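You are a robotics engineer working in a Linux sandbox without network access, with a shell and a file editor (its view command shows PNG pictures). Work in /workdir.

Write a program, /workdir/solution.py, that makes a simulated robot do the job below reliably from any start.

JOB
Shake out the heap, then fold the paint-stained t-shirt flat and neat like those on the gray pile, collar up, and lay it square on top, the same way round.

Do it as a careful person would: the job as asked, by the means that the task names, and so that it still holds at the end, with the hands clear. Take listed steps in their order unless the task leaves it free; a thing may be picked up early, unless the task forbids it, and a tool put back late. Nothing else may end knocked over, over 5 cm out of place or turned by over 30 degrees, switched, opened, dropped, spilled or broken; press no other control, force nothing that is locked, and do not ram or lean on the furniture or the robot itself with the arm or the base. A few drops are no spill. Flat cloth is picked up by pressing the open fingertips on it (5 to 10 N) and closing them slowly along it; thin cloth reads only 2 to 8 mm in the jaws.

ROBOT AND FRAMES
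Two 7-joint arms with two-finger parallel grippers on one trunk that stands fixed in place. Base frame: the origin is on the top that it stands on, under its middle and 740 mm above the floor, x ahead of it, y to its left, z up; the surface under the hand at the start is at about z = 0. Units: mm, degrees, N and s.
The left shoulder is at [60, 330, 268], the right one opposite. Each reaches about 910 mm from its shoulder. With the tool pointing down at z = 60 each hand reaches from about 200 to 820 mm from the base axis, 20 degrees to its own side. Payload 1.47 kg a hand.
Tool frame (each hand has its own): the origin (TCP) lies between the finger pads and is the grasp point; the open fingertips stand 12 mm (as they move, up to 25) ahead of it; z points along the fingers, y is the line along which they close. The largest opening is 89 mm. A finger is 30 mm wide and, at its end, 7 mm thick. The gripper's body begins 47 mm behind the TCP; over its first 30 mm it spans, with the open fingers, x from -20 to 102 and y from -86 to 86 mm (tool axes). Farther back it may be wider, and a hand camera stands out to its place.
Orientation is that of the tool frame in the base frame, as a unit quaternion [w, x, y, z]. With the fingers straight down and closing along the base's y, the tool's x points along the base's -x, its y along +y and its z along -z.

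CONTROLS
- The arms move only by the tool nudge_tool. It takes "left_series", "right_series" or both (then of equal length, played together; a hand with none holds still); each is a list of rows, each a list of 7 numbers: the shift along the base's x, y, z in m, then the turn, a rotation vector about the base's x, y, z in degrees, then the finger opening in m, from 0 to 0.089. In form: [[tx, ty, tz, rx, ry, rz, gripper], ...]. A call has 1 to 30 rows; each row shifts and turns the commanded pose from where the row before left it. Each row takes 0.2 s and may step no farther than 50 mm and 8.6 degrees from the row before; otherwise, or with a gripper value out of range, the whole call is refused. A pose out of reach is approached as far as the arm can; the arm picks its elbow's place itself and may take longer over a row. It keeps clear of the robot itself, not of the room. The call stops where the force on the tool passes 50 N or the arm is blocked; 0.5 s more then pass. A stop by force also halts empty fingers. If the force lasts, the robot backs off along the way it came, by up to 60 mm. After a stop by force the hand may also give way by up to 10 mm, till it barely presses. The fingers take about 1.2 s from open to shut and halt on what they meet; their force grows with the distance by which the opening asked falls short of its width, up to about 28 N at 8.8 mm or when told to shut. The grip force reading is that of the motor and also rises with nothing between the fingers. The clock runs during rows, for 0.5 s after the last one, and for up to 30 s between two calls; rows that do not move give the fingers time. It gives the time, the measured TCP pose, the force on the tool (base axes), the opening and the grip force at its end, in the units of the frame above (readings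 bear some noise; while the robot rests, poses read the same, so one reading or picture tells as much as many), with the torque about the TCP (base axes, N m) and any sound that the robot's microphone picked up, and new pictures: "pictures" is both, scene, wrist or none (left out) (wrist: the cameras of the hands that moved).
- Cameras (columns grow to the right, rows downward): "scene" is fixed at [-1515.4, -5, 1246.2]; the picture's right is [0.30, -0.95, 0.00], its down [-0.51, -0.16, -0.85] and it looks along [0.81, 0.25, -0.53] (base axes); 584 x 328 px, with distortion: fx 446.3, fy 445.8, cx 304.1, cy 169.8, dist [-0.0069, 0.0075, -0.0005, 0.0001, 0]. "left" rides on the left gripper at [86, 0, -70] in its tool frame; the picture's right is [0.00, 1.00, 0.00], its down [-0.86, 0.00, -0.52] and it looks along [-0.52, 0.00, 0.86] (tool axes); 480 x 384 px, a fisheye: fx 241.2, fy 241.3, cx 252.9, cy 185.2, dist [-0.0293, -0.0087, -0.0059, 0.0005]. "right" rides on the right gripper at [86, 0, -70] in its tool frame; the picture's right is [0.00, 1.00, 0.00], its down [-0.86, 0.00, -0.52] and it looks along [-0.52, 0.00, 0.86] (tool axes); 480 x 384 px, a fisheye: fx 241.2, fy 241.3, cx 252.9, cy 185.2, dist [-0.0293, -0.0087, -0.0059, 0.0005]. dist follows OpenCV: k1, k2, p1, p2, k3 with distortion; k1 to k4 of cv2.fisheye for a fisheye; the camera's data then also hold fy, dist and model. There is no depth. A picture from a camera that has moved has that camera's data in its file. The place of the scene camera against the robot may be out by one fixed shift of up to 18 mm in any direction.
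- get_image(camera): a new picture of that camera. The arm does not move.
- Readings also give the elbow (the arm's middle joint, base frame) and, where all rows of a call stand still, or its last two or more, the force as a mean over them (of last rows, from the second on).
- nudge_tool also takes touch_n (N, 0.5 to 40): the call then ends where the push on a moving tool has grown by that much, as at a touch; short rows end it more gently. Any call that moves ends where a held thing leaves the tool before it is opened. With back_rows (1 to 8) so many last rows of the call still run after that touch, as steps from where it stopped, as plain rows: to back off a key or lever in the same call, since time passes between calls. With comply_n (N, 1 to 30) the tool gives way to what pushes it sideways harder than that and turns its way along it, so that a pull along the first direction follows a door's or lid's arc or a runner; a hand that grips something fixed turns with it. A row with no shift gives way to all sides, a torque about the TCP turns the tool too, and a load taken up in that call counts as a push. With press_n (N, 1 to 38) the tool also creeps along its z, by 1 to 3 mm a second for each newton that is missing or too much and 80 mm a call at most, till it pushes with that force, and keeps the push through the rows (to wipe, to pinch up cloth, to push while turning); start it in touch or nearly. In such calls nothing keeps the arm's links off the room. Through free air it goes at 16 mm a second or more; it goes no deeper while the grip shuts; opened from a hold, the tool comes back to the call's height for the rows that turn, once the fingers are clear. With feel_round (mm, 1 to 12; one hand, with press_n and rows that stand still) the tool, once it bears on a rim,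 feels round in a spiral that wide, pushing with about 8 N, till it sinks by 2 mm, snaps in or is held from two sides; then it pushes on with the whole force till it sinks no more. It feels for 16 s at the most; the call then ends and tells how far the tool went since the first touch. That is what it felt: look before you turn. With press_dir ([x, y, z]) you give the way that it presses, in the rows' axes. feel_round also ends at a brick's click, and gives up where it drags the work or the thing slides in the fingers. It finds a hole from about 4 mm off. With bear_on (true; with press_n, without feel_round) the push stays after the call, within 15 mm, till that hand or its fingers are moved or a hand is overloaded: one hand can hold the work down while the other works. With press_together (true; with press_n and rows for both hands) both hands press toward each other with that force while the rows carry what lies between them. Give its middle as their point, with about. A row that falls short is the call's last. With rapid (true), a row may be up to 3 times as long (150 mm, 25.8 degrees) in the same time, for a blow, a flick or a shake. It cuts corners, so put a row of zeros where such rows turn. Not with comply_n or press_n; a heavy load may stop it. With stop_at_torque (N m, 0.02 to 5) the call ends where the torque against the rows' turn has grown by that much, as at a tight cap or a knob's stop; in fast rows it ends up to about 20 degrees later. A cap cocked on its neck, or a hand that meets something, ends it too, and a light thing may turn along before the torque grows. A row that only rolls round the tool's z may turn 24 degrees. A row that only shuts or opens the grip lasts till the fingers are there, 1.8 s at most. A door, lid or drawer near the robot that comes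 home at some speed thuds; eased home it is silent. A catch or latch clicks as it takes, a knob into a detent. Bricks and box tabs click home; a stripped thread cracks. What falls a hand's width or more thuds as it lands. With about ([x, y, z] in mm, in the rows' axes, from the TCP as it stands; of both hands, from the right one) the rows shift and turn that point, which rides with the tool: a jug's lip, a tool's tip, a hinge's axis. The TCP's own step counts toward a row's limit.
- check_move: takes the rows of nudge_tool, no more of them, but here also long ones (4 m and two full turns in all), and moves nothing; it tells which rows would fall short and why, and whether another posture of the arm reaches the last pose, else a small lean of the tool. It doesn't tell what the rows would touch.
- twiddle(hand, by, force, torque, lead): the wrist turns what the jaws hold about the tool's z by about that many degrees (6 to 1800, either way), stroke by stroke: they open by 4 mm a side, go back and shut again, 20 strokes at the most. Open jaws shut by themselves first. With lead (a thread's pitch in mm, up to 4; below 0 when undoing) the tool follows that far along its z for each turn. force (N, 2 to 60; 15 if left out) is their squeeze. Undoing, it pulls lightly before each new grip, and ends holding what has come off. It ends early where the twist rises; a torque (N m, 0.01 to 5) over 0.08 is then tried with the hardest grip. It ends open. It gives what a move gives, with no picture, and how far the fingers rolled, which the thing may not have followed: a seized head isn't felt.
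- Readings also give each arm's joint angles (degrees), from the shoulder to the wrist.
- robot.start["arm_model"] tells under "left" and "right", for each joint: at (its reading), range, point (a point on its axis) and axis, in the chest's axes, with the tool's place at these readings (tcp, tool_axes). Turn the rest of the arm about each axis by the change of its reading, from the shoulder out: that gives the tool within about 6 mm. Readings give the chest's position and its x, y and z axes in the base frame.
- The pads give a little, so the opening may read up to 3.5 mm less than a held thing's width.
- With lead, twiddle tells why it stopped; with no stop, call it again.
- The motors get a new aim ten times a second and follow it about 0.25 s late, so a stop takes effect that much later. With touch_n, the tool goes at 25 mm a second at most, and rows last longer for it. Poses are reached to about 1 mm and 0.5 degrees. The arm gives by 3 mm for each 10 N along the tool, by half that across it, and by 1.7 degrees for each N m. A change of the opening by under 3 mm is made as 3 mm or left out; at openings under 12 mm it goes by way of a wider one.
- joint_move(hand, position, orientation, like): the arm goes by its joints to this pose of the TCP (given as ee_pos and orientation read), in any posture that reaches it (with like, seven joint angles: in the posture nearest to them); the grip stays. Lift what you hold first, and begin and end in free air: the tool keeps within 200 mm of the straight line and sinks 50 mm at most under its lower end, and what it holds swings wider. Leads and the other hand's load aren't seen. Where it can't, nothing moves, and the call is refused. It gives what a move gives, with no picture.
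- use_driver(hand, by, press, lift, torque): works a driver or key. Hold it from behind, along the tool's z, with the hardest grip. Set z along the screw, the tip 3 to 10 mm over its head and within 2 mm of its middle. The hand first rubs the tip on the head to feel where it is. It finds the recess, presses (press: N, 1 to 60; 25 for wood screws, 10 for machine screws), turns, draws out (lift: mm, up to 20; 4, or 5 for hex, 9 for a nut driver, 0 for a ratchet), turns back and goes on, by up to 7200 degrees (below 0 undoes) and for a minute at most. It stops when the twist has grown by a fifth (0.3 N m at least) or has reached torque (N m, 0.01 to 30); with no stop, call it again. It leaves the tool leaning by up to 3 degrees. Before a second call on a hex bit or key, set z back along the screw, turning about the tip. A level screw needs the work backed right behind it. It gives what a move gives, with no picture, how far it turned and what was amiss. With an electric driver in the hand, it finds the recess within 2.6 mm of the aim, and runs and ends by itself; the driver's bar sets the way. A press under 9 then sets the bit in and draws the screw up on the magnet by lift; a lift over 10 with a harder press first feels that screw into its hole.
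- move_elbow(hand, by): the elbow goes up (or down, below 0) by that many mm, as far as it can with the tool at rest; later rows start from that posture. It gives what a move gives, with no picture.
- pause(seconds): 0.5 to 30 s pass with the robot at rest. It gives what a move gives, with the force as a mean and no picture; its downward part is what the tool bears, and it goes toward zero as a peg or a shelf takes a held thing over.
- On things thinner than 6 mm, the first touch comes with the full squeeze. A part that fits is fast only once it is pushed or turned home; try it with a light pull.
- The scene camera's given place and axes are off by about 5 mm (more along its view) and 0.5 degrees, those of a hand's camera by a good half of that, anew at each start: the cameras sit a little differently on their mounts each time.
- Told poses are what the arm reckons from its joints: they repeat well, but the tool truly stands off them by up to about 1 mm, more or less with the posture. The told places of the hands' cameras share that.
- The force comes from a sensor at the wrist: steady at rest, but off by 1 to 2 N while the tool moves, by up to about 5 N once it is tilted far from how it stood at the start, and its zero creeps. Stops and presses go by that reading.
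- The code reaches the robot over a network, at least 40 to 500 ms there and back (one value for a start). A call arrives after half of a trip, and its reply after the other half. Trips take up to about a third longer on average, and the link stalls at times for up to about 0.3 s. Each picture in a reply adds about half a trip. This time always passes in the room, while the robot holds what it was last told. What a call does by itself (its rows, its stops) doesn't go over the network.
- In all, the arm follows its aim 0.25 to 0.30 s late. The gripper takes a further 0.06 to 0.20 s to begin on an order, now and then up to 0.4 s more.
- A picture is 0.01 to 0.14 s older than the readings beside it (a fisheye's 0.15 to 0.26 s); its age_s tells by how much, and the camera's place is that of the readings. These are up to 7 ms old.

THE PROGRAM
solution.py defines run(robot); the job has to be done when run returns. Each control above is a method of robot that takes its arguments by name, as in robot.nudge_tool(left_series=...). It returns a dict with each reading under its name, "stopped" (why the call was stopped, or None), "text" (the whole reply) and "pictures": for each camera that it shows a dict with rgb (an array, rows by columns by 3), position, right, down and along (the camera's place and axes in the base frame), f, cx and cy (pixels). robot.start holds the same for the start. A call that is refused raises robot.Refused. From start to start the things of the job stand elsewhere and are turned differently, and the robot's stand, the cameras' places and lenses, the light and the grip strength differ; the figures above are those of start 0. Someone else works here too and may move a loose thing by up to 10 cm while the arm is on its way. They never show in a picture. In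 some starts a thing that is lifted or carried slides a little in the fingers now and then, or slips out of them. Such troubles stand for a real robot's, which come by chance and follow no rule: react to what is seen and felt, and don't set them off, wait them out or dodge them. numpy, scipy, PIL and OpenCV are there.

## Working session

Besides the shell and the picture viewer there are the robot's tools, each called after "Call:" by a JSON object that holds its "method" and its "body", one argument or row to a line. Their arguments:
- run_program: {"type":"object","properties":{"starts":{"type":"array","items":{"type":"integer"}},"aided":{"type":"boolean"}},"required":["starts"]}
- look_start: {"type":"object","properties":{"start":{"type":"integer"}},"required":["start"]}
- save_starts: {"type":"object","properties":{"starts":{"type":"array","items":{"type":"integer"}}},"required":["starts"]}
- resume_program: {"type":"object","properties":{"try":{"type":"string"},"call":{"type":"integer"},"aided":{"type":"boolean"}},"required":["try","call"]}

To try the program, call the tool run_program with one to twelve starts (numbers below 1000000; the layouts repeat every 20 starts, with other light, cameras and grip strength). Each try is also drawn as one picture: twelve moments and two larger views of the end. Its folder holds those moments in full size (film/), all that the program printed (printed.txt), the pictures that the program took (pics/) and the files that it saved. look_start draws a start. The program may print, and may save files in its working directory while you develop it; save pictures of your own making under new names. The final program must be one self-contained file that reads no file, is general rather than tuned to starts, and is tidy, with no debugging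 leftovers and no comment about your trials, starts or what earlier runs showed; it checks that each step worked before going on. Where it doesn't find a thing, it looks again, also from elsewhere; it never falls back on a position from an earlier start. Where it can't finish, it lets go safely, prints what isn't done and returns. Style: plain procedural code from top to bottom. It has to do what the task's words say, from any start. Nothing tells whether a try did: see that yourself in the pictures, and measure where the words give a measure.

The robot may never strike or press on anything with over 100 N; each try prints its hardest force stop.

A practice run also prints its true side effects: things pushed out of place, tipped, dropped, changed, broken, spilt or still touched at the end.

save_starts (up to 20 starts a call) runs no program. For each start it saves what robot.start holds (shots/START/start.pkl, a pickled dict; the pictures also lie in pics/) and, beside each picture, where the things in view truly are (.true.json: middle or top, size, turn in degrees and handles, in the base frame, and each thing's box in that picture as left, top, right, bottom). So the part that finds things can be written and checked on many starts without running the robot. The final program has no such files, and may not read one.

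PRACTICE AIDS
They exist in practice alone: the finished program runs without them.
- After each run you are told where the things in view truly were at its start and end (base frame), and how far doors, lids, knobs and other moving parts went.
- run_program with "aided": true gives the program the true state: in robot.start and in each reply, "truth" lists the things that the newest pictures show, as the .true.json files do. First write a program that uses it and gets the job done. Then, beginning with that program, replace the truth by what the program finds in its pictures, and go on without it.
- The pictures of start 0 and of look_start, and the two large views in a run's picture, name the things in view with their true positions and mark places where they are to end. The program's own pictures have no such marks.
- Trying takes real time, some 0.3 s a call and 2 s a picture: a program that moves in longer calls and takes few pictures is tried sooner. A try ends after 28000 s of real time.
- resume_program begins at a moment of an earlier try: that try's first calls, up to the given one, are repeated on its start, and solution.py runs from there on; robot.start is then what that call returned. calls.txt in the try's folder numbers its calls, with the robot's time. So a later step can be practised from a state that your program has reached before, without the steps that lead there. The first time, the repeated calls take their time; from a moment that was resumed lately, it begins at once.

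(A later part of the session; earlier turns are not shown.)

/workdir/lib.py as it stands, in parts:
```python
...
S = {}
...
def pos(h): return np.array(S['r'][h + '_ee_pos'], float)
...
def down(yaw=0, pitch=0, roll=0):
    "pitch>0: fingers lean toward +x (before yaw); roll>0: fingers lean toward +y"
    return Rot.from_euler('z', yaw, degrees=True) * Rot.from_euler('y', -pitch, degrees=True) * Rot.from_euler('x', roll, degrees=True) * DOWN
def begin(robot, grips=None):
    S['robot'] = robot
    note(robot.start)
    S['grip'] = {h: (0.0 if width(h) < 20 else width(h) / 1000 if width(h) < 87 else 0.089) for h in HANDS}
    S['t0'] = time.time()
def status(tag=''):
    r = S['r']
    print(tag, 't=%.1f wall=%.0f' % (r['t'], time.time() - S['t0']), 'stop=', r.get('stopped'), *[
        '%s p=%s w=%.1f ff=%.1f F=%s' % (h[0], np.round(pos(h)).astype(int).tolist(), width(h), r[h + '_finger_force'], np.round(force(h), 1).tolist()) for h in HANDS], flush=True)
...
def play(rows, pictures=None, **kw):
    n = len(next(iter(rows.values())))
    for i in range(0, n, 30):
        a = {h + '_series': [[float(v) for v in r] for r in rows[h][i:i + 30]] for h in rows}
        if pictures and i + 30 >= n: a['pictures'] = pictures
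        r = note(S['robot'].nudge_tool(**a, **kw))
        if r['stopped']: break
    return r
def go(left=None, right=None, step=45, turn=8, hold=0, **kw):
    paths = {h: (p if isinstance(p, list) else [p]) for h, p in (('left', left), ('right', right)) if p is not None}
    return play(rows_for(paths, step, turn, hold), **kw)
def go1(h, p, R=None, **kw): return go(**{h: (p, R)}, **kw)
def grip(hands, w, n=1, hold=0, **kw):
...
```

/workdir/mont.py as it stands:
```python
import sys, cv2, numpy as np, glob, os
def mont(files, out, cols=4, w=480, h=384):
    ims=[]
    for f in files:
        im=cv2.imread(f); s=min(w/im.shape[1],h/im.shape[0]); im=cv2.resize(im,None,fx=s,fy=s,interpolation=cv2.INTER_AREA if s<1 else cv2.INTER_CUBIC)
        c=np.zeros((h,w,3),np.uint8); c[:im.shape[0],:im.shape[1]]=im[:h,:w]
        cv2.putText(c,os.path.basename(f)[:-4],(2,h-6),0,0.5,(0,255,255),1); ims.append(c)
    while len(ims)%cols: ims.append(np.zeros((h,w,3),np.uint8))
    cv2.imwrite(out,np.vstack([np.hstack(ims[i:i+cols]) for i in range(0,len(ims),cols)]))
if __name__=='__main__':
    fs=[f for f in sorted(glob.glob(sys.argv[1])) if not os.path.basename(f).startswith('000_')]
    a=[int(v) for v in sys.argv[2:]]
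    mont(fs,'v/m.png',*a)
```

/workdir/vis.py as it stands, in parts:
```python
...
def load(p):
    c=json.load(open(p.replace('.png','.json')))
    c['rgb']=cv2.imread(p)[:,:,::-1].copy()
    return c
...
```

View /workdir/v/m.png

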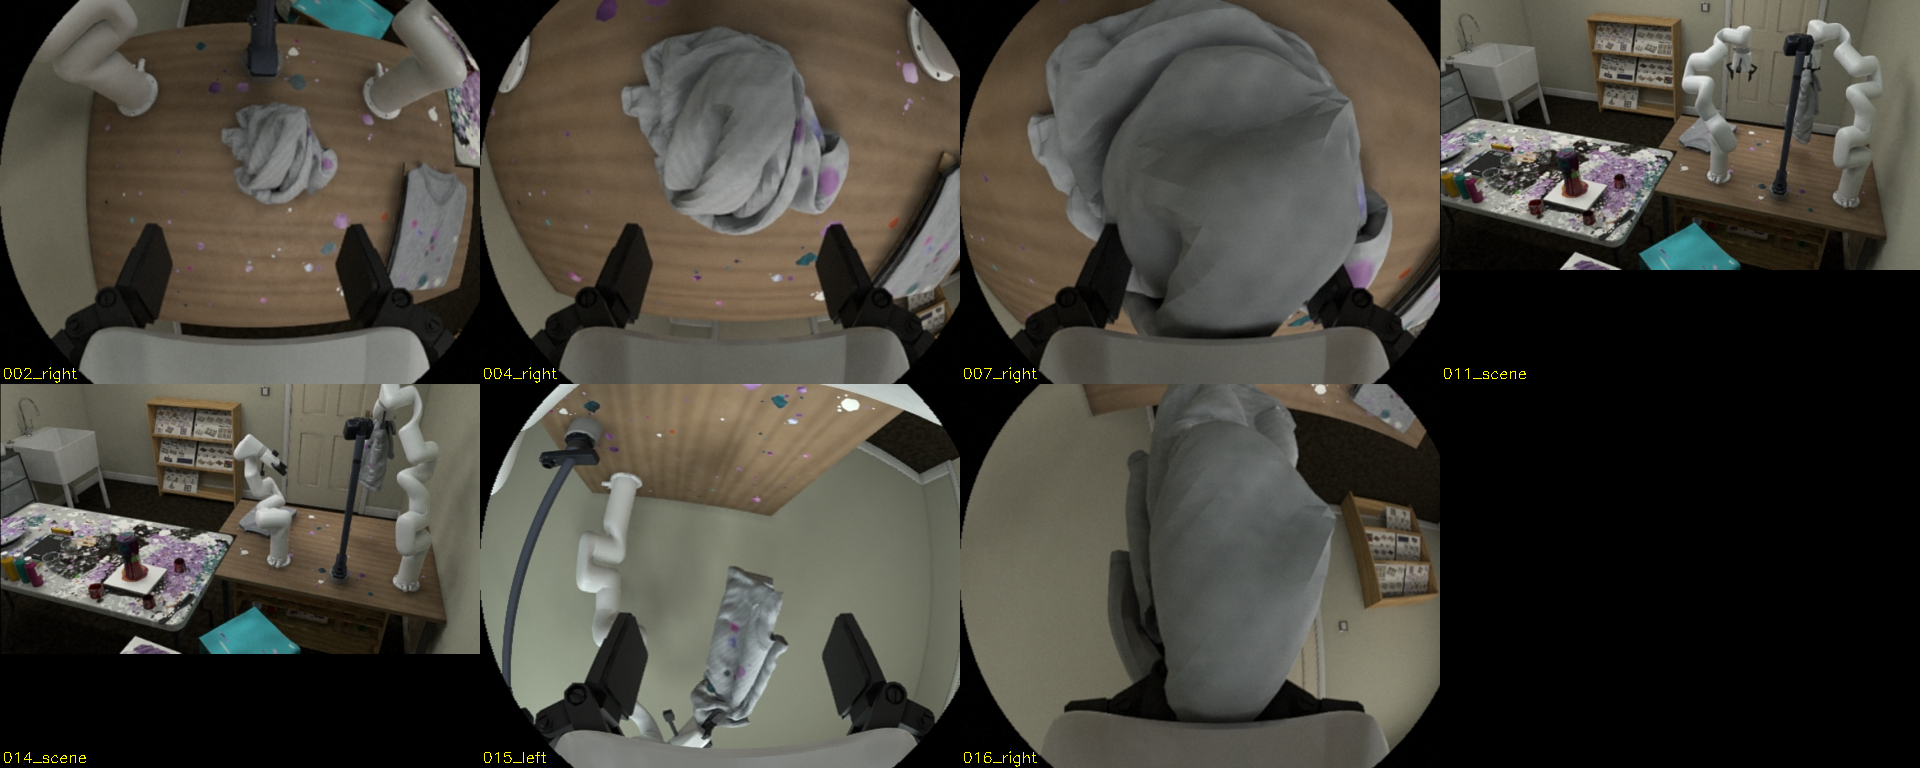

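View /workdir/runs/003_start0/film.png

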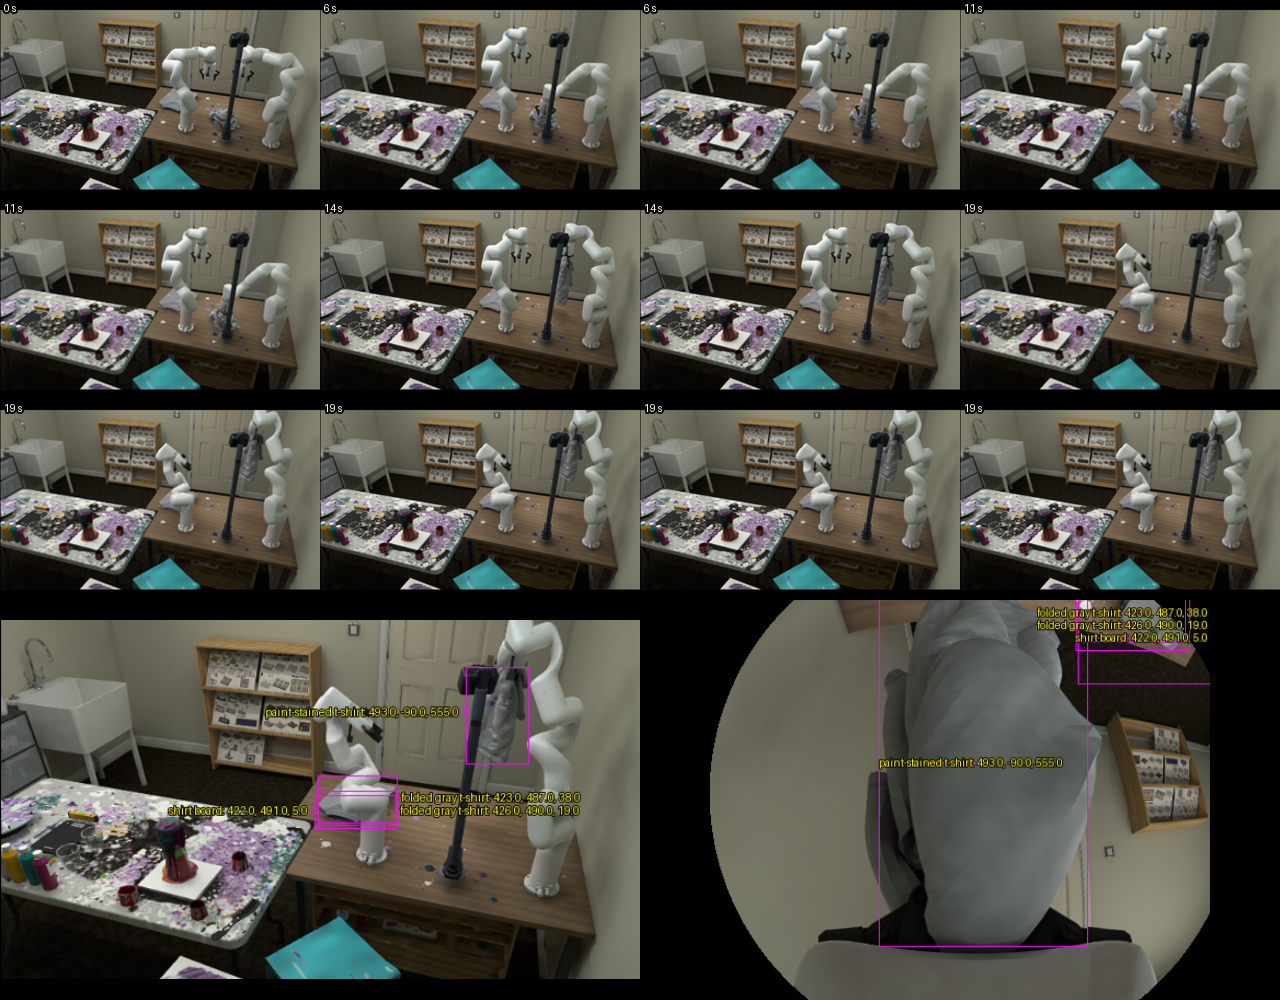

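```bash
cd /workdir; which gcc g++ cc clang tcc rustc go; python3 -c "import numba" ; python3 -c "import torch"; python3 -c "import sklearn"; python3 -c "import matplotlib"; python3 --version; python3 -c "
import pkgutil; print(sorted(m.name for m in pkgutil.iter_modules() if 'site-packages' in str(m.module_finder) or 'dist-packages' in str(m.module_finder)))"
cat > kin.py <<'EOF'
import numpy as np, pickle
from scipy.spatial.transform import Rotation as Rot
from scipy.optimize import least_squares
from lib import down
M = pickle.load(open('/workdir/shots/0/start.pkl','rb'))['arm_model']
def rm(a,t):
    K=np.array([[0,-a[2],a[1]],[a[2],0,-a[0]],[-a[1],a[0],0]]); return np.eye(3)+np.sin(t)*K+(1-np.cos(t))*K@K
def fk(h,q,pts=False):
    m=M[h]; R=np.eye(3); t=np.zeros(3); P=[];A=[]
    for i in range(7):
        a=np.array(m['axis'][i]); a=a/np.linalg.norm(a); p=np.array(m['point'][i])
        P.append(R@p+t+[0,0,268]);A.append(R@a)
        Ri=rm(a,np.radians(q[i]-m['at'][i])); t=t+R@(p-Ri@p); R=R@Ri
    p=R@np.array(m['tcp'])+t+[0,0,268]; T=R@np.array(m['tool_axes']).T
    return (p,T,np.array(P),np.array(A)) if pts else (p,T)
def ik(h,p,R,q0=None,n=80):
    m=M[h]; q=np.array(m['at'] if q0 is None else q0,float); lo,hi=np.array(m['range']).T; Rm=R.as_matrix()
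    for _ in range(n):
        c,T,P,A=fk(h,q,True)
        e=np.r_[np.array(p)-c,300*Rot.from_matrix(Rm@T.T).as_rotvec()]
        if np.linalg.norm(e)<0.5: break
        J=np.vstack([np.cross(A,c-P).T,300*A.T])
        en=e*min(1,80/np.linalg.norm(e))
        for k in range(2):
            dq=np.degrees(J.T@np.linalg.solve(J@J.T+400*np.eye(6),en))
            bad=((q+dq<lo)|(q+dq>hi))
            if not bad.any(): break
            J[:,bad]=0
        q=np.clip(q+dq,lo,hi)
    return q,np.linalg.norm(e[:3]),np.degrees(np.linalg.norm(e[3:])/300)
if __name__=='__main__':
    np.set_printoptions(precision=0,suppress=True)
    print(ik('right',(450,-100,750),down(0,45)))
    for pitch in (0,30,60,90):
        for (x,y) in ((300,-150),(450,-150),(600,-150),(400,200)):
            yaw=np.degrees(np.arctan2(y+330,x-60)); best=None
            for z in range(400,1200,25):
                q,e,r=ik('right',(x,y,z),down(yaw,pitch))
                if e<2: best=z
            print('pitch',pitch,x,y,'max z',best)
    for pitch in (0,15,30,45,60,75,90):
        out=[]
        for z in (10,60,200,400):
            best=None
            for d in range(500,1000,10):
                q,e,r=ik('right',(60+d*.7071,-330+d*.7071,z),down(45,pitch))
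                if e<2: best=d
            out.append(best)
        print('pitch',pitch,'reach',out)
EOF
python3 kin.py
```

```text
Python 3.13.15
['OpenGL', 'PIL', 'absl', 'etils', 'fsspec', 'glfw', 'importlib_resources', 'mujoco', 'numpy', 'scipy', 'typing_extensions', 'zipp']
(array([  60.,   14.,  -25.,   22.,  -21.,  106., -155.]), np.float64(6.812060637562609), np.float64(1.1028562678574305))
pitch 0 300 -150 max z 625
pitch 0 450 -150 max z 550
pitch 0 600 -150 max z 425
pitch 0 400 200 max z None
pitch 30 300 -150 max z 725
pitch 30 450 -150 max z 675
pitch 30 600 -150 max z 600
pitch 30 400 200 max z 550
pitch 60 300 -150 max z 850
pitch 60 450 -150 max z 825
pitch 60 600 -150 max z 775
pitch 60 400 200 max z 725
pitch 90 300 -150 max z 975
pitch 90 450 -150 max z 950
pitch 90 600 -150 max z 900
pitch 90 400 200 max z 850
pitch 0 reach [720, 720, 700, 600]
pitch 15 reach [780, 780, 770, 680]
pitch 30 reach [830, 830, 830, 760]
pitch 45 reach [860, 870, 870, 820]
pitch 60 reach [870, 880, 900, 870]
pitch 75 reach [850, 870, 900, 890]
pitch 90 reach [810, 840, 890, 890]which: no gcc in (/usr/local/sbin:/usr/local/bin:/usr/sbin:/usr/bin:/sbin:/bin)
which: no g++ in (/usr/local/sbin:/usr/local/bin:/usr/sbin:/usr/bin:/sbin:/bin)
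which: no cc in (/usr/local/sbin:/usr/local/bin:/usr/sbin:/usr/bin:/sbin:/bin)
which: no clang in (/usr/local/sbin:/usr/local/bin:/usr/sbin:/usr/bin:/sbin:/bin)
which: no tcc in (/usr/local/sbin:/usr/local/bin:/usr/sbin:/usr/bin:/sbin:/bin)
which: no rustc in (/usr/local/sbin:/usr/local/bin:/usr/sbin:/usr/bin:/sbin:/bin)
which: no go in (/usr/local/sbin:/usr/local/bin:/usr/sbin:/usr/bin:/sbin:/bin)
Traceback (most recent call last):
  File "<string>", line 1, in <module>
    import numba
ModuleNotFoundError: No module named 'numba'
Traceback (most recent call last):
  File "<string>", line 1, in <module>
    import torch
ModuleNotFoundError: No module named 'torch'
Traceback (most recent call last):
  File "<string>", line 1, in <module>
    import sklearn
ModuleNotFoundError: No module named 'sklearn'
Traceback (most recent call last):
  File "<string>", line 1, in <module>
    import matplotlib
ModuleNotFoundError: No module named 'matplotlib'
```

```bash
cd /workdir; cat >> lib.py <<'EOF'
def truth():
    r = S.get('last_img') or S['robot'].start
    return [t for t in r['truth'] if 'paint' in t['name']][0]
def snap(cam):
    r = S['robot'].get_image(camera=cam)
    for t in r.get('truth', []):
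        if 'paint' in t['name']:
            S['last_img'] = r
            print('  truth', cam, np.round(t['own_corners']).astype(int).tolist(), 'neck', t['neck'], 'open', t['lies_open'], 'top', t['top_z'])
    return r['pictures'][cam]
def press_pinch(h, n=4, f=7, w=0):
    w0 = S['grip'][h]
    rows = [[0, 0, 0, 0, 0, 0, max(0, w0 + (w - w0) * (i + 1) / n)] for i in range(n)]
    S['grip'][h] = w
    return play({h: rows}, press_n=f)
EOF
cat > e.py <<'EOF'
def run(robot):
    begin(robot)
    print('clock', time.strftime('%H:%M:%S'))
    k = {406.5: 0, 386.6: 1, 345.3: 2, 386.2: 3}[robot.start['left_ee_pos'][0]]
    t = truth()
    if k == 3:
        go(left=((400, 300, 450), down(0)), right=((450, -300, 60), down(0)))
        for w in (89, 70, 50, 30, 10, 0):
            grip('right', w)
            go1('right', (450, -300, 30), down(0))
            go1('right', (450, -300, 0), down(0), touch_n=5, step=5); status('touch %d' % w)
            go1('right', (450, -300, 40), down(0))
        grip('right', 50)
        go1('right', (230, 40, 200), down(0)); go1('right', (230, 40, 110), down(0)); grip('right', 0); status('closed')
    else:
        p = np.array([t['own_corners'][0], t['neck'], t['own_corners'][2]][k])
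        d = p[:2] - [230, 40]; d /= np.linalg.norm(d)
        p = p[:2] - 10 * d
        yaw = (np.degrees(np.arctan2(d[1], d[0])) + 180) % 180 - 90
        S['grip']['right'] = 0.05
        go(left=((400, 300, 450), down(0)), right=((p[0], p[1], 160), down(yaw))); snap('right')
        go1('right', (p[0], p[1], 35), down(yaw)); status('low')
        go1('right', (p[0], p[1], 10), down(yaw), touch_n=6, step=5); status('touch')
        press_pinch('right', 2); status('pinch')
    go(right=[((pos('right')[0], pos('right')[1], 200), None), ((350, -100, 600), down(20, 20)), ((420, -130, 950), down(30, 88))], left=[(None, None), ((380, 400, 450), down(-45, 30)), ((400, 450, 450), down(-90, 59))], hold=3); status('up')
    snap('left')
    up = [0, 0, -0.12, 0, 0, 0, 0]; z = [0] * 7
    play({'right': [up, z, [0, 0, 0.12, 0, 0, 0, 0], z] * 2 + [z] * 3}, rapid=True); status('shaken')
    snap('left'); snap('scene')
    print('clock', time.strftime('%H:%M:%S'))
EOF
cat lib.py e.py > solution.py
```

```text
(no output)
```

Call:
{"method": "run_program", "body": {
  "starts": [0,1,2,3],
  "aided": true
}}

```text
start 0: the program ran to its end; ended at 16 s after 10 calls; force stops 1, the hardest at 50 N; side effects: sh tee is still touched; picture: runs/004_start0/film.png
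truly, at the start (base frame, mm): paint-stained t-shirt middle [230.0, 40.0, 40.0], its own corners (two of the hem, then the upper outer ends) [[167.0, -87.0, 2.0], [223.0, 41.0, 1.0], [291.0, -59.0, 2.0], [146.0, -16.0, 1.0]], the middle of its top edge [267.0, 177.0, 2.0], 13% lying open; folded gray t-shirt middle [423.0, 487.0, 38.0], turned 80.0 degrees; folded gray t-shirt middle [426.0, 490.0, 19.0], turned 79.0 degrees; shirt board middle [422.0, 491.0, 5.0], turned 80.0 degrees
truly, at the end (base frame, mm): paint-stained t-shirt middle [229.0, 30.0, 35.0], its own corners (two of the hem, then the upper outer ends) [[170.0, -65.0, 6.0], [221.0, 37.0, 2.0], [293.0, -60.0, 1.0], [141.0, -19.0, 1.0]], the middle of its top edge [267.0, 177.0, 2.0], 14% lying open; folded gray t-shirt middle [423.0, 487.0, 38.0], turned 80.0 degrees
clock 15:48:55
  truth right [[167, -87, 2], [223, 41, 1], [291, -59, 2], [146, -16, 1]] neck [267.0, 177.0, 2.0] open 0.13 top 131.0
low t=3.6 wall=9 stop= None l p=[401, 292, 437] w=88.8 ff=0.0 F=[0.0, 0.0, 0.0] r p=[172, -78, 35] w=49.9 ff=0.2 F=[-0.4, -0.1, 0.6]
touch t=5.2 wall=24 stop= stopped in row 5 (right hand): the force on the tool changed by as much as was asked; the commanded pose now lies on the row's line, as far along as the tool got l p=[401, 292, 437] w=88.8 ff=0.1 F=[0.1, -0.1, 0.0] r p=[172, -77, 28] w=49.9 ff=0.0 F=[-0.2, -0.8, 2.6]
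pinch t=11.8 wall=99 stop= None l p=[401, 292, 437] w=88.8 ff=0.1 F=[0.1, 0.0, -0.1] r p=[172, -75, 29] w=4.3 ff=7.4 F=[0.8, 1.2, 7.1]
up t=14.0 wall=120 stop= stopped in row 5 (right hand): the arm was blocked (forearm on something outside); the commanded pose is now the measured one l p=[401, 292, 437] w=88.8 ff=0.0 F=[0.3, -0.4, -0.1] r p=[170, -66, 142] w=4.0 ff=6.7 F=[0.2, -0.2, 0.0]
  truth left [[168, -67, 116], [221, 37, 2], [291, -60, 2], [142, -20, 1]] neck [267.0, 177.0, 2.0] open 0.13 top 130.0
shaken t=15.2 wall=135 stop= stopped in row 3 (right hand): the force on the tool passed its limit at 50 N (the readings are from after the stop); the commanded pose is now the measured one l p=[401, 292, 437] w=88.8 ff=0.1 F=[0.1, 0.1, -0.5] r p=[172, -64, 32] w=4.0 ff=6.6 F=[-0.6, -0.8, 7.1]
  truth left [[170, -65, 6], [221, 37, 2], [293, -60, 1], [141, -19, 1]] neck [267.0, 177.0, 2.0] open 0.14 top 118.0
  truth scene [[170, -65, 6], [221, 37, 2], [293, -60, 1], [141, -19, 1]] neck [267.0, 177.0, 2.0] open 0.14 top 118.0
clock 15:51:15

start 1: the program ran to its end; ended at 15 s after 10 calls; force stops 0; side effects: none; picture: runs/004_start1/film.png
truly, at the start (base frame, mm): paint-stained t-shirt middle [230.0, 40.0, 40.0], its own corners (two of the hem, then the upper outer ends) [[289.0, -88.0, 2.0], [225.0, 35.0, 1.0], [346.0, 25.0, 2.0], [221.0, -61.0, 1.0]], the middle of its top edge [147.0, 155.0, 2.0], 13% lying open; folded gray t-shirt middle [412.0, 409.0, 38.0], turned 93.0 degrees; folded gray t-shirt middle [415.0, 412.0, 19.0], turned 92.0 degrees; shirt board middle [410.0, 413.0, 5.0], turned 93.0 degrees
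truly, at the end (base frame, mm): paint-stained t-shirt middle [229.0, 42.0, 37.0], its own corners (two of the hem, then the upper outer ends) [[289.0, -88.0, 2.0], [227.0, 33.0, 1.0], [346.0, 25.0, 2.0], [221.0, -61.0, 1.0]], the middle of its top edge [150.0, 157.0, 4.0], 13% lying open; folded gray t-shirt middle [412.0, 409.0, 38.0], turned 93.0 degrees; folded gray t-shirt middle [415.0, 412.0, 19.0], turned 92.0 degrees
clock 15:48:52
  truth right [[289, -88, 2], [225, 35, 1], [346, 25, 2], [221, -61, 1]] neck [147.0, 155.0, 2.0] open 0.13 top 131.0
low t=3.7 wall=12 stop= None l p=[400, 300, 450] w=88.7 ff=0.1 F=[0.0, -0.2, -0.3] r p=[154, 147, 37] w=49.9 ff=0.8 F=[-0.1, -0.5, 2.8]
touch t=4.9 wall=29 stop= stopped in row 3 (right hand): the force on the tool changed by as much as was asked; the commanded pose now lies on the row's line, as far along as the tool got l p=[400, 300, 450] w=88.7 ff=0.0 F=[0.0, -0.1, -0.3] r p=[154, 148, 36] w=49.9 ff=0.8 F=[-0.3, 0.0, 3.6]
pinch t=6.9 wall=61 stop= None l p=[400, 300, 450] w=88.7 ff=0.0 F=[0.1, -0.2, -0.2] r p=[153, 146, 31] w=0.0 ff=21.5 F=[-0.1, 0.2, 1.0]
up t=12.3 wall=85 stop= None l p=[394, 435, 450] w=88.7 ff=0.0 F=[0.0, 1.1, -2.0] r p=[404, -123, 871] w=0.0 ff=20.9 F=[-3.4, -2.2, -0.2]
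  truth left [[289, -88, 2], [227, 33, 1], [346, 25, 2], [221, -61, 1]] neck [150.0, 157.0, 4.0] open 0.13 top 128.0
shaken t=14.3 wall=90 stop= stopped in row 2 (right hand): the arm was blocked (forearm on something outside); the commanded pose is now the measured one l p=[394, 435, 450] w=88.7 ff=0.1 F=[0.2, 1.1, -1.9] r p=[407, -114, 813] w=0.0 ff=20.6 F=[-3.2, -2.3, -0.2]
  truth left [[289, -88, 2], [227, 33, 1], [346, 25, 2], [221, -61, 1]] neck [150.0, 157.0, 4.0] open 0.13 top 128.0
  truth scene [[289, -88, 2], [227, 33, 1], [346, 25, 2], [221, -61, 1]] neck [150.0, 157.0, 4.0] open 0.13 top 128.0
clock 15:50:24

start 2: the program ran to its end; ended at 27 s after 10 calls; force stops 0; side effects: sh tee is still touched; picture: runs/004_start2/film.png
truly, at the start (base frame, mm): paint-stained t-shirt middle [230.0, 40.0, 40.0], its own corners (two of the hem, then the upper outer ends) [[118.0, 126.0, 2.0], [232.0, 47.0, 1.0], [121.0, 0.0, 2.0], [191.0, 134.0, 1.0]], the middle of its top edge [357.0, -23.0, 2.0], 13% lying open; folded gray t-shirt middle [413.0, 337.0, 38.0], turned 98.0 degrees; folded gray t-shirt middle [415.0, 340.0, 19.0], turned 97.0 degrees; shirt board middle [411.0, 340.0, 5.0], turned 98.0 degrees
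truly, at the end (base frame, mm): paint-stained t-shirt middle [429.0, -101.0, 355.0], its own corners (two of the hem, then the upper outer ends) [[491.0, -128.0, 485.0], [472.0, -96.0, 676.0], [473.0, -48.0, 207.0], [328.0, -142.0, 125.0]], the middle of its top edge [487.0, -102.0, 88.0], 10% lying open; folded gray t-shirt middle [413.0, 337.0, 38.0], turned 98.0 degrees; folded gray t-shirt middle [415.0, 340.0, 19.0], turned 97.0 degrees
clock 15:48:51
  truth right [[118, 126, 2], [232, 47, 1], [121, 0, 2], [191, 134, 1]] neck [357.0, -23.0, 2.0] open 0.13 top 131.0
low t=4.9 wall=14 stop= None l p=[400, 300, 450] w=88.9 ff=0.0 F=[0.4, 0.1, -0.2] r p=[131, 6, 36] w=50.4 ff=0.9 F=[0.2, -1.2, 5.8]
touch t=6.7 wall=50 stop= stopped in row 5 (right hand): the force on the tool changed by as much as was asked; the commanded pose now lies on the row's line, as far along as the tool got l p=[400, 300, 450] w=88.9 ff=0.1 F=[0.2, 0.0, 0.0] r p=[130, 7, 24] w=51.3 ff=0.7 F=[-0.4, -1.0, 3.8]
pinch t=17.5 wall=160 stop= None l p=[400, 300, 450] w=88.9 ff=0.0 F=[0.2, 0.1, -0.2] r p=[130, 9, 30] w=2.4 ff=6.3 F=[-0.5, 0.3, 7.1]
up t=23.5 wall=207 stop= None l p=[394, 434, 450] w=88.9 ff=0.0 F=[-0.4, -0.2, 0.8] r p=[404, -126, 870] w=2.4 ff=5.6 F=[0.5, -0.5, -1.7]
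  truth left [[490, -89, 542], [457, -81, 731], [424, -33, 264], [397, -221, 186]] neck [468.0, -73.0, 144.0] open 0.1 top 878.0
shaken t=25.9 wall=222 stop= stopped in row 2 (right hand): the arm was blocked (forearm on something outside); the commanded pose is now the measured one l p=[394, 435, 450] w=88.9 ff=0.1 F=[-0.2, -0.5, 0.8] r p=[406, -120, 815] w=2.4 ff=5.0 F=[0.2, -0.4, -1.6]
  truth left [[487, -141, 486], [474, -103, 676], [486, -65, 207], [328, -134, 125]] neck [491.0, -124.0, 89.0] open 0.1 top 822.0
  truth scene [[489, -132, 485], [473, -98, 676], [475, -53, 207], [326, -136, 125]] neck [487.0, -110.0, 88.0] open 0.1 top 822.0
clock 15:52:39

start 3: the program ran to its end; ended at 43 s after 34 calls; force stops 0; side effects: sh tee is still touched; picture: runs/004_start3/film.png
truly, at the start (base frame, mm): paint-stained t-shirt middle [230.0, 40.0, 40.0], its own corners (two of the hem, then the upper outer ends) [[90.0, 62.0, 2.0], [228.0, 47.0, 1.0], [153.0, -48.0, 2.0], [151.0, 104.0, 1.0]], the middle of its top edge [372.0, 45.0, 2.0], 13% lying open; folded gray t-shirt middle [413.0, 452.0, 38.0], turned 110.0 degrees; folded gray t-shirt middle [414.0, 455.0, 19.0], turned 109.0 degrees; shirt board middle [410.0, 454.0, 5.0], turned 110.0 degrees
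truly, at the end (base frame, mm): paint-stained t-shirt middle [448.0, -95.0, 540.0], its own corners (two of the hem, then the upper outer ends) [[478.0, -171.0, 496.0], [485.0, -134.0, 631.0], [528.0, -108.0, 404.0], [392.0, -148.0, 259.0]], the middle of its top edge [499.0, -76.0, 330.0], 9% lying open; folded gray t-shirt middle [413.0, 452.0, 38.0], turned 110.0 degrees; folded gray t-shirt middle [414.0, 455.0, 19.0], turned 109.0 degrees; shirt board middle [410.0, 454.0, 5.0], turned 110.0 degrees
, -301, 12] w=88.7 ff=0.1 F=[0.1, -0.2, 1.1]
touch 70 t=10.8 wall=11 stop= stopped in row 5 (right hand): the force on the tool changed by as much as was asked; the commanded pose now lies on the row's line, as far along as the tool got l p=[399, 300, 450] w=88.7 ff=0.1 F=[-0.3, -0.1, -0.1] r p=[450, -301, 18] w=70.0 ff=0.4 F=[0.2, -0.1, 1.4]
touch 50 t=15.1 wall=17 stop= stopped in row 4 (right hand): the force on the tool changed by as much as was asked; the commanded pose now lies on the row's line, as far along as the tool got l p=[399, 300, 450] w=88.7 ff=0.1 F=[-0.4, 0.0, -0.2] r p=[450, -300, 22] w=50.0 ff=0.1 F=[-0.1, 0.1, 0.7]
touch 30 t=19.3 wall=25 stop= stopped in row 3 (right hand): the force on the tool changed by as much as was asked; the commanded pose now lies on the row's line, as far along as the tool got l p=[399, 300, 450] w=88.7 ff=0.1 F=[-0.3, 0.0, -0.2] r p=[450, -300, 25] w=29.9 ff=0.2 F=[-0.2, 0.0, 0.4]
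touch 10 t=23.5 wall=31 stop= stopped in row 4 (right hand): the force on the tool changed by as much as was asked; the commanded pose now lies on the row's line, as far along as the tool got l p=[399, 300, 450] w=88.7 ff=0.0 F=[-0.2, 0.1, -0.2] r p=[450, -300, 25] w=10.0 ff=0.1 F=[-0.5, -0.2, 0.8]
touch 0 t=27.5 wall=37 stop= stopped in row 3 (right hand): the force on the tool changed by as much as was asked; the commanded pose now lies on the row's line, as far along as the tool got l p=[399, 300, 450] w=88.7 ff=0.0 F=[-0.1, 0.0, -0.1] r p=[450, -301, 24] w=0.0 ff=22.3 F=[-0.1, -0.2, 0.9]
closed t=36.1 wall=87 stop= None l p=[399, 300, 450] w=88.7 ff=0.1 F=[-0.1, 0.1, -0.1] r p=[230, 40, 110] w=6.0 ff=15.9 F=[-0.2, -0.2, 0.1]
up t=40.6 wall=141 stop= None l p=[395, 434, 450] w=88.7 ff=0.0 F=[-1.6, -0.6, 0.8] r p=[406, -122, 872] w=5.3 ff=28.3 F=[0.5, 0.0, -1.7]
  truth left [[494, -168, 569], [489, -136, 703], [548, -106, 480], [396, -160, 333]] neck [533.0, -73.0, 409.0] open 0.08 top 896.0
shaken t=42.7 wall=160 stop= stopped in row 2 (right hand): the arm was blocked (forearm on something outside); the commanded pose is now the measured one l p=[394, 434, 450] w=88.7 ff=0.1 F=[-1.8, -0.3, 0.8] r p=[408, -117, 804] w=5.3 ff=28.1 F=[-0.2, -0.3, -1.2]
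  truth left [[478, -170, 496], [484, -134, 631], [527, -110, 404], [388, -151, 260]] neck [498.0, -80.0, 330.0] open 0.08 top 826.0
  truth scene [[477, -171, 496], [485, -135, 631], [527, -109, 404], [391, -150, 260]] neck [499.0, -78.0, 330.0] open 0.08 top 826.0
clock 15:51:37
```

```bash
cd /workdir; ls runs; for d in runs/00[4-9]*; do echo $d; cat $d/printed.txt; done
```

```text
002_start1
003_start0
004_start0
004_start1
004_start2
004_start3
runs/004_start0
clock 15:48:55
  truth right [[167, -87, 2], [223, 41, 1], [291, -59, 2], [146, -16, 1]] neck [267.0, 177.0, 2.0] open 0.13 top 131.0
low t=3.6 wall=9 stop= None l p=[401, 292, 437] w=88.8 ff=0.0 F=[0.0, 0.0, 0.0] r p=[172, -78, 35] w=49.9 ff=0.2 F=[-0.4, -0.1, 0.6]
touch t=5.2 wall=24 stop= stopped in row 5 (right hand): the force on the tool changed by as much as was asked; the commanded pose now lies on the row's line, as far along as the tool got l p=[401, 292, 437] w=88.8 ff=0.1 F=[0.1, -0.1, 0.0] r p=[172, -77, 28] w=49.9 ff=0.0 F=[-0.2, -0.8, 2.6]
pinch t=11.8 wall=99 stop= None l p=[401, 292, 437] w=88.8 ff=0.1 F=[0.1, 0.0, -0.1] r p=[172, -75, 29] w=4.3 ff=7.4 F=[0.8, 1.2, 7.1]
up t=14.0 wall=120 stop= stopped in row 5 (right hand): the arm was blocked (forearm on something outside); the commanded pose is now the measured one l p=[401, 292, 437] w=88.8 ff=0.0 F=[0.3, -0.4, -0.1] r p=[170, -66, 142] w=4.0 ff=6.7 F=[0.2, -0.2, 0.0]
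  truth left [[168, -67, 116], [221, 37, 2], [291, -60, 2], [142, -20, 1]] neck [267.0, 177.0, 2.0] open 0.13 top 130.0
shaken t=15.2 wall=135 stop= stopped in row 3 (right hand): the force on the tool passed its limit at 50 N (the readings are from after the stop); the commanded pose is now the measured one l p=[401, 292, 437] w=88.8 ff=0.1 F=[0.1, 0.1, -0.5] r p=[172, -64, 32] w=4.0 ff=6.6 F=[-0.6, -0.8, 7.1]
  truth left [[170, -65, 6], [221, 37, 2], [293, -60, 1], [141, -19, 1]] neck [267.0, 177.0, 2.0] open 0.14 top 118.0
  truth scene [[170, -65, 6], [221, 37, 2], [293, -60, 1], [141, -19, 1]] neck [267.0, 177.0, 2.0] open 0.14 top 118.0
clock 15:51:15
runs/004_start1
clock 15:48:52
  truth right [[289, -88, 2], [225, 35, 1], [346, 25, 2], [221, -61, 1]] neck [147.0, 155.0, 2.0] open 0.13 top 131.0
low t=3.7 wall=12 stop= None l p=[400, 300, 450] w=88.7 ff=0.1 F=[0.0, -0.2, -0.3] r p=[154, 147, 37] w=49.9 ff=0.8 F=[-0.1, -0.5, 2.8]
touch t=4.9 wall=29 stop= stopped in row 3 (right hand): the force on the tool changed by as much as was asked; the commanded pose now lies on the row's line, as far along as the tool got l p=[400, 300, 450] w=88.7 ff=0.0 F=[0.0, -0.1, -0.3] r p=[154, 148, 36] w=49.9 ff=0.8 F=[-0.3, 0.0, 3.6]
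pinch t=6.9 wall=61 stop= None l p=[400, 300, 450] w=88.7 ff=0.0 F=[0.1, -0.2, -0.2] r p=[153, 146, 31] w=0.0 ff=21.5 F=[-0.1, 0.2, 1.0]
up t=12.3 wall=85 stop= None l p=[394, 435, 450] w=88.7 ff=0.0 F=[0.0, 1.1, -2.0] r p=[404, -123, 871] w=0.0 ff=20.9 F=[-3.4, -2.2, -0.2]
  truth left [[289, -88, 2], [227, 33, 1], [346, 25, 2], [221, -61, 1]] neck [150.0, 157.0, 4.0] open 0.13 top 128.0
shaken t=14.3 wall=90 stop= stopped in row 2 (right hand): the arm was blocked (forearm on something outside); the commanded pose is now the measured one l p=[394, 435, 450] w=88.7 ff=0.1 F=[0.2, 1.1, -1.9] r p=[407, -114, 813] w=0.0 ff=20.6 F=[-3.2, -2.3, -0.2]
  truth left [[289, -88, 2], [227, 33, 1], [346, 25, 2], [221, -61, 1]] neck [150.0, 157.0, 4.0] open 0.13 top 128.0
  truth scene [[289, -88, 2], [227, 33, 1], [346, 25, 2], [221, -61, 1]] neck [150.0, 157.0, 4.0] open 0.13 top 128.0
clock 15:50:24
runs/004_start2
clock 15:48:51
  truth right [[118, 126, 2], [232, 47, 1], [121, 0, 2], [191, 134, 1]] neck [357.0, -23.0, 2.0] open 0.13 top 131.0
low t=4.9 wall=14 stop= None l p=[400, 300, 450] w=88.9 ff=0.0 F=[0.4, 0.1, -0.2] r p=[131, 6, 36] w=50.4 ff=0.9 F=[0.2, -1.2, 5.8]
touch t=6.7 wall=50 stop= stopped in row 5 (right hand): the force on the tool changed by as much as was asked; the commanded pose now lies on the row's line, as far along as the tool got l p=[400, 300, 450] w=88.9 ff=0.1 F=[0.2, 0.0, 0.0] r p=[130, 7, 24] w=51.3 ff=0.7 F=[-0.4, -1.0, 3.8]
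pinch t=17.5 wall=160 stop= None l p=[400, 300, 450] w=88.9 ff=0.0 F=[0.2, 0.1, -0.2] r p=[130, 9, 30] w=2.4 ff=6.3 F=[-0.5, 0.3, 7.1]
up t=23.5 wall=207 stop= None l p=[394, 434, 450] w=88.9 ff=0.0 F=[-0.4, -0.2, 0.8] r p=[404, -126, 870] w=2.4 ff=5.6 F=[0.5, -0.5, -1.7]
  truth left [[490, -89, 542], [457, -81, 731], [424, -33, 264], [397, -221, 186]] neck [468.0, -73.0, 144.0] open 0.1 top 878.0
shaken t=25.9 wall=222 stop= stopped in row 2 (right hand): the arm was blocked (forearm on something outside); the commanded pose is now the measured one l p=[394, 435, 450] w=88.9 ff=0.1 F=[-0.2, -0.5, 0.8] r p=[406, -120, 815] w=2.4 ff=5.0 F=[0.2, -0.4, -1.6]
  truth left [[487, -141, 486], [474, -103, 676], [486, -65, 207], [328, -134, 125]] neck [491.0, -124.0, 89.0] open 0.1 top 822.0
  truth scene [[489, -132, 485], [473, -98, 676], [475, -53, 207], [326, -136, 125]] neck [487.0, -110.0, 88.0] open 0.1 top 822.0
clock 15:52:39
runs/004_start3
clock 15:48:53
touch 89 t=6.3 wall=6 stop= stopped in row 6 (right hand): the force on the tool changed by as much as was asked; the commanded pose now lies on the row's line, as far along as the tool got l p=[399, 300, 450] w=88.7 ff=0.0 F=[-0.2, 0.0, -0.3] r p=[451, -301, 12] w=88.7 ff=0.1 F=[0.1, -0.2, 1.1]
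touch 70 t=10.8 wall=11 stop= stopped in row 5 (right hand): the force on the tool changed by as much as was asked; the commanded pose now lies on the row's line, as far along as the tool got l p=[399, 300, 450] w=88.7 ff=0.1 F=[-0.3, -0.1, -0.1] r p=[450, -301, 18] w=70.0 ff=0.4 F=[0.2, -0.1, 1.4]
touch 50 t=15.1 wall=17 stop= stopped in row 4 (right hand): the force on the tool changed by as much as was asked; the commanded pose now lies on the row's line, as far along as the tool got l p=[399, 300, 450] w=88.7 ff=0.1 F=[-0.4, 0.0, -0.2] r p=[450, -300, 22] w=50.0 ff=0.1 F=[-0.1, 0.1, 0.7]
touch 30 t=19.3 wall=25 stop= stopped in row 3 (right hand): the force on the tool changed by as much as was asked; the commanded pose now lies on the row's line, as far along as the tool got l p=[399, 300, 450] w=88.7 ff=0.1 F=[-0.3, 0.0, -0.2] r p=[450, -300, 25] w=29.9 ff=0.2 F=[-0.2, 0.0, 0.4]
touch 10 t=23.5 wall=31 stop= stopped in row 4 (right hand): the force on the tool changed by as much as was asked; the commanded pose now lies on the row's line, as far along as the tool got l p=[399, 300, 450] w=88.7 ff=0.0 F=[-0.2, 0.1, -0.2] r p=[450, -300, 25] w=10.0 ff=0.1 F=[-0.5, -0.2, 0.8]
touch 0 t=27.5 wall=37 stop= stopped in row 3 (right hand): the force on the tool changed by as much as was asked; the commanded pose now lies on the row's line, as far along as the tool got l p=[399, 300, 450] w=88.7 ff=0.0 F=[-0.1, 0.0, -0.1] r p=[450, -301, 24] w=0.0 ff=22.3 F=[-0.1, -0.2, 0.9]
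closed t=36.1 wall=87 stop= None l p=[399, 300, 450] w=88.7 ff=0.1 F=[-0.1, 0.1, -0.1] r p=[230, 40, 110] w=6.0 ff=15.9 F=[-0.2, -0.2, 0.1]
up t=40.6 wall=141 stop= None l p=[395, 434, 450] w=88.7 ff=0.0 F=[-1.6, -0.6, 0.8] r p=[406, -122, 872] w=5.3 ff=28.3 F=[0.5, 0.0, -1.7]
  truth left [[494, -168, 569], [489, -136, 703], [548, -106, 480], [396, -160, 333]] neck [533.0, -73.0, 409.0] open 0.08 top 896.0
shaken t=42.7 wall=160 stop= stopped in row 2 (right hand): the arm was blocked (forearm on something outside); the commanded pose is now the measured one l p=[394, 434, 450] w=88.7 ff=0.1 F=[-1.8, -0.3, 0.8] r p=[408, -117, 804] w=5.3 ff=28.1 F=[-0.2, -0.3, -1.2]
  truth left [[478, -170, 496], [484, -134, 631], [527, -110, 404], [388, -151, 260]] neck [498.0, -80.0, 330.0] open 0.08 top 826.0
  truth scene [[477, -171, 496], [485, -135, 631], [527, -109, 404], [391, -150, 260]] neck [499.0, -78.0, 330.0] open 0.08 top 826.0
clock 15:51:37
```

```bash
cd /workdir; python3 -c "
from mont import mont
import glob
fs=[]
for i in (0,2,3):
    fs+=[f for f in sorted(glob.glob(f'runs/004_start{i}/pics/*.png')) if '000_' not in f][-3:]+[sorted(glob.glob(f'runs/004_start{i}/film/*.png'))[-1]]
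mont(fs,'v/m.png')
"
```

```text
(no output)
```

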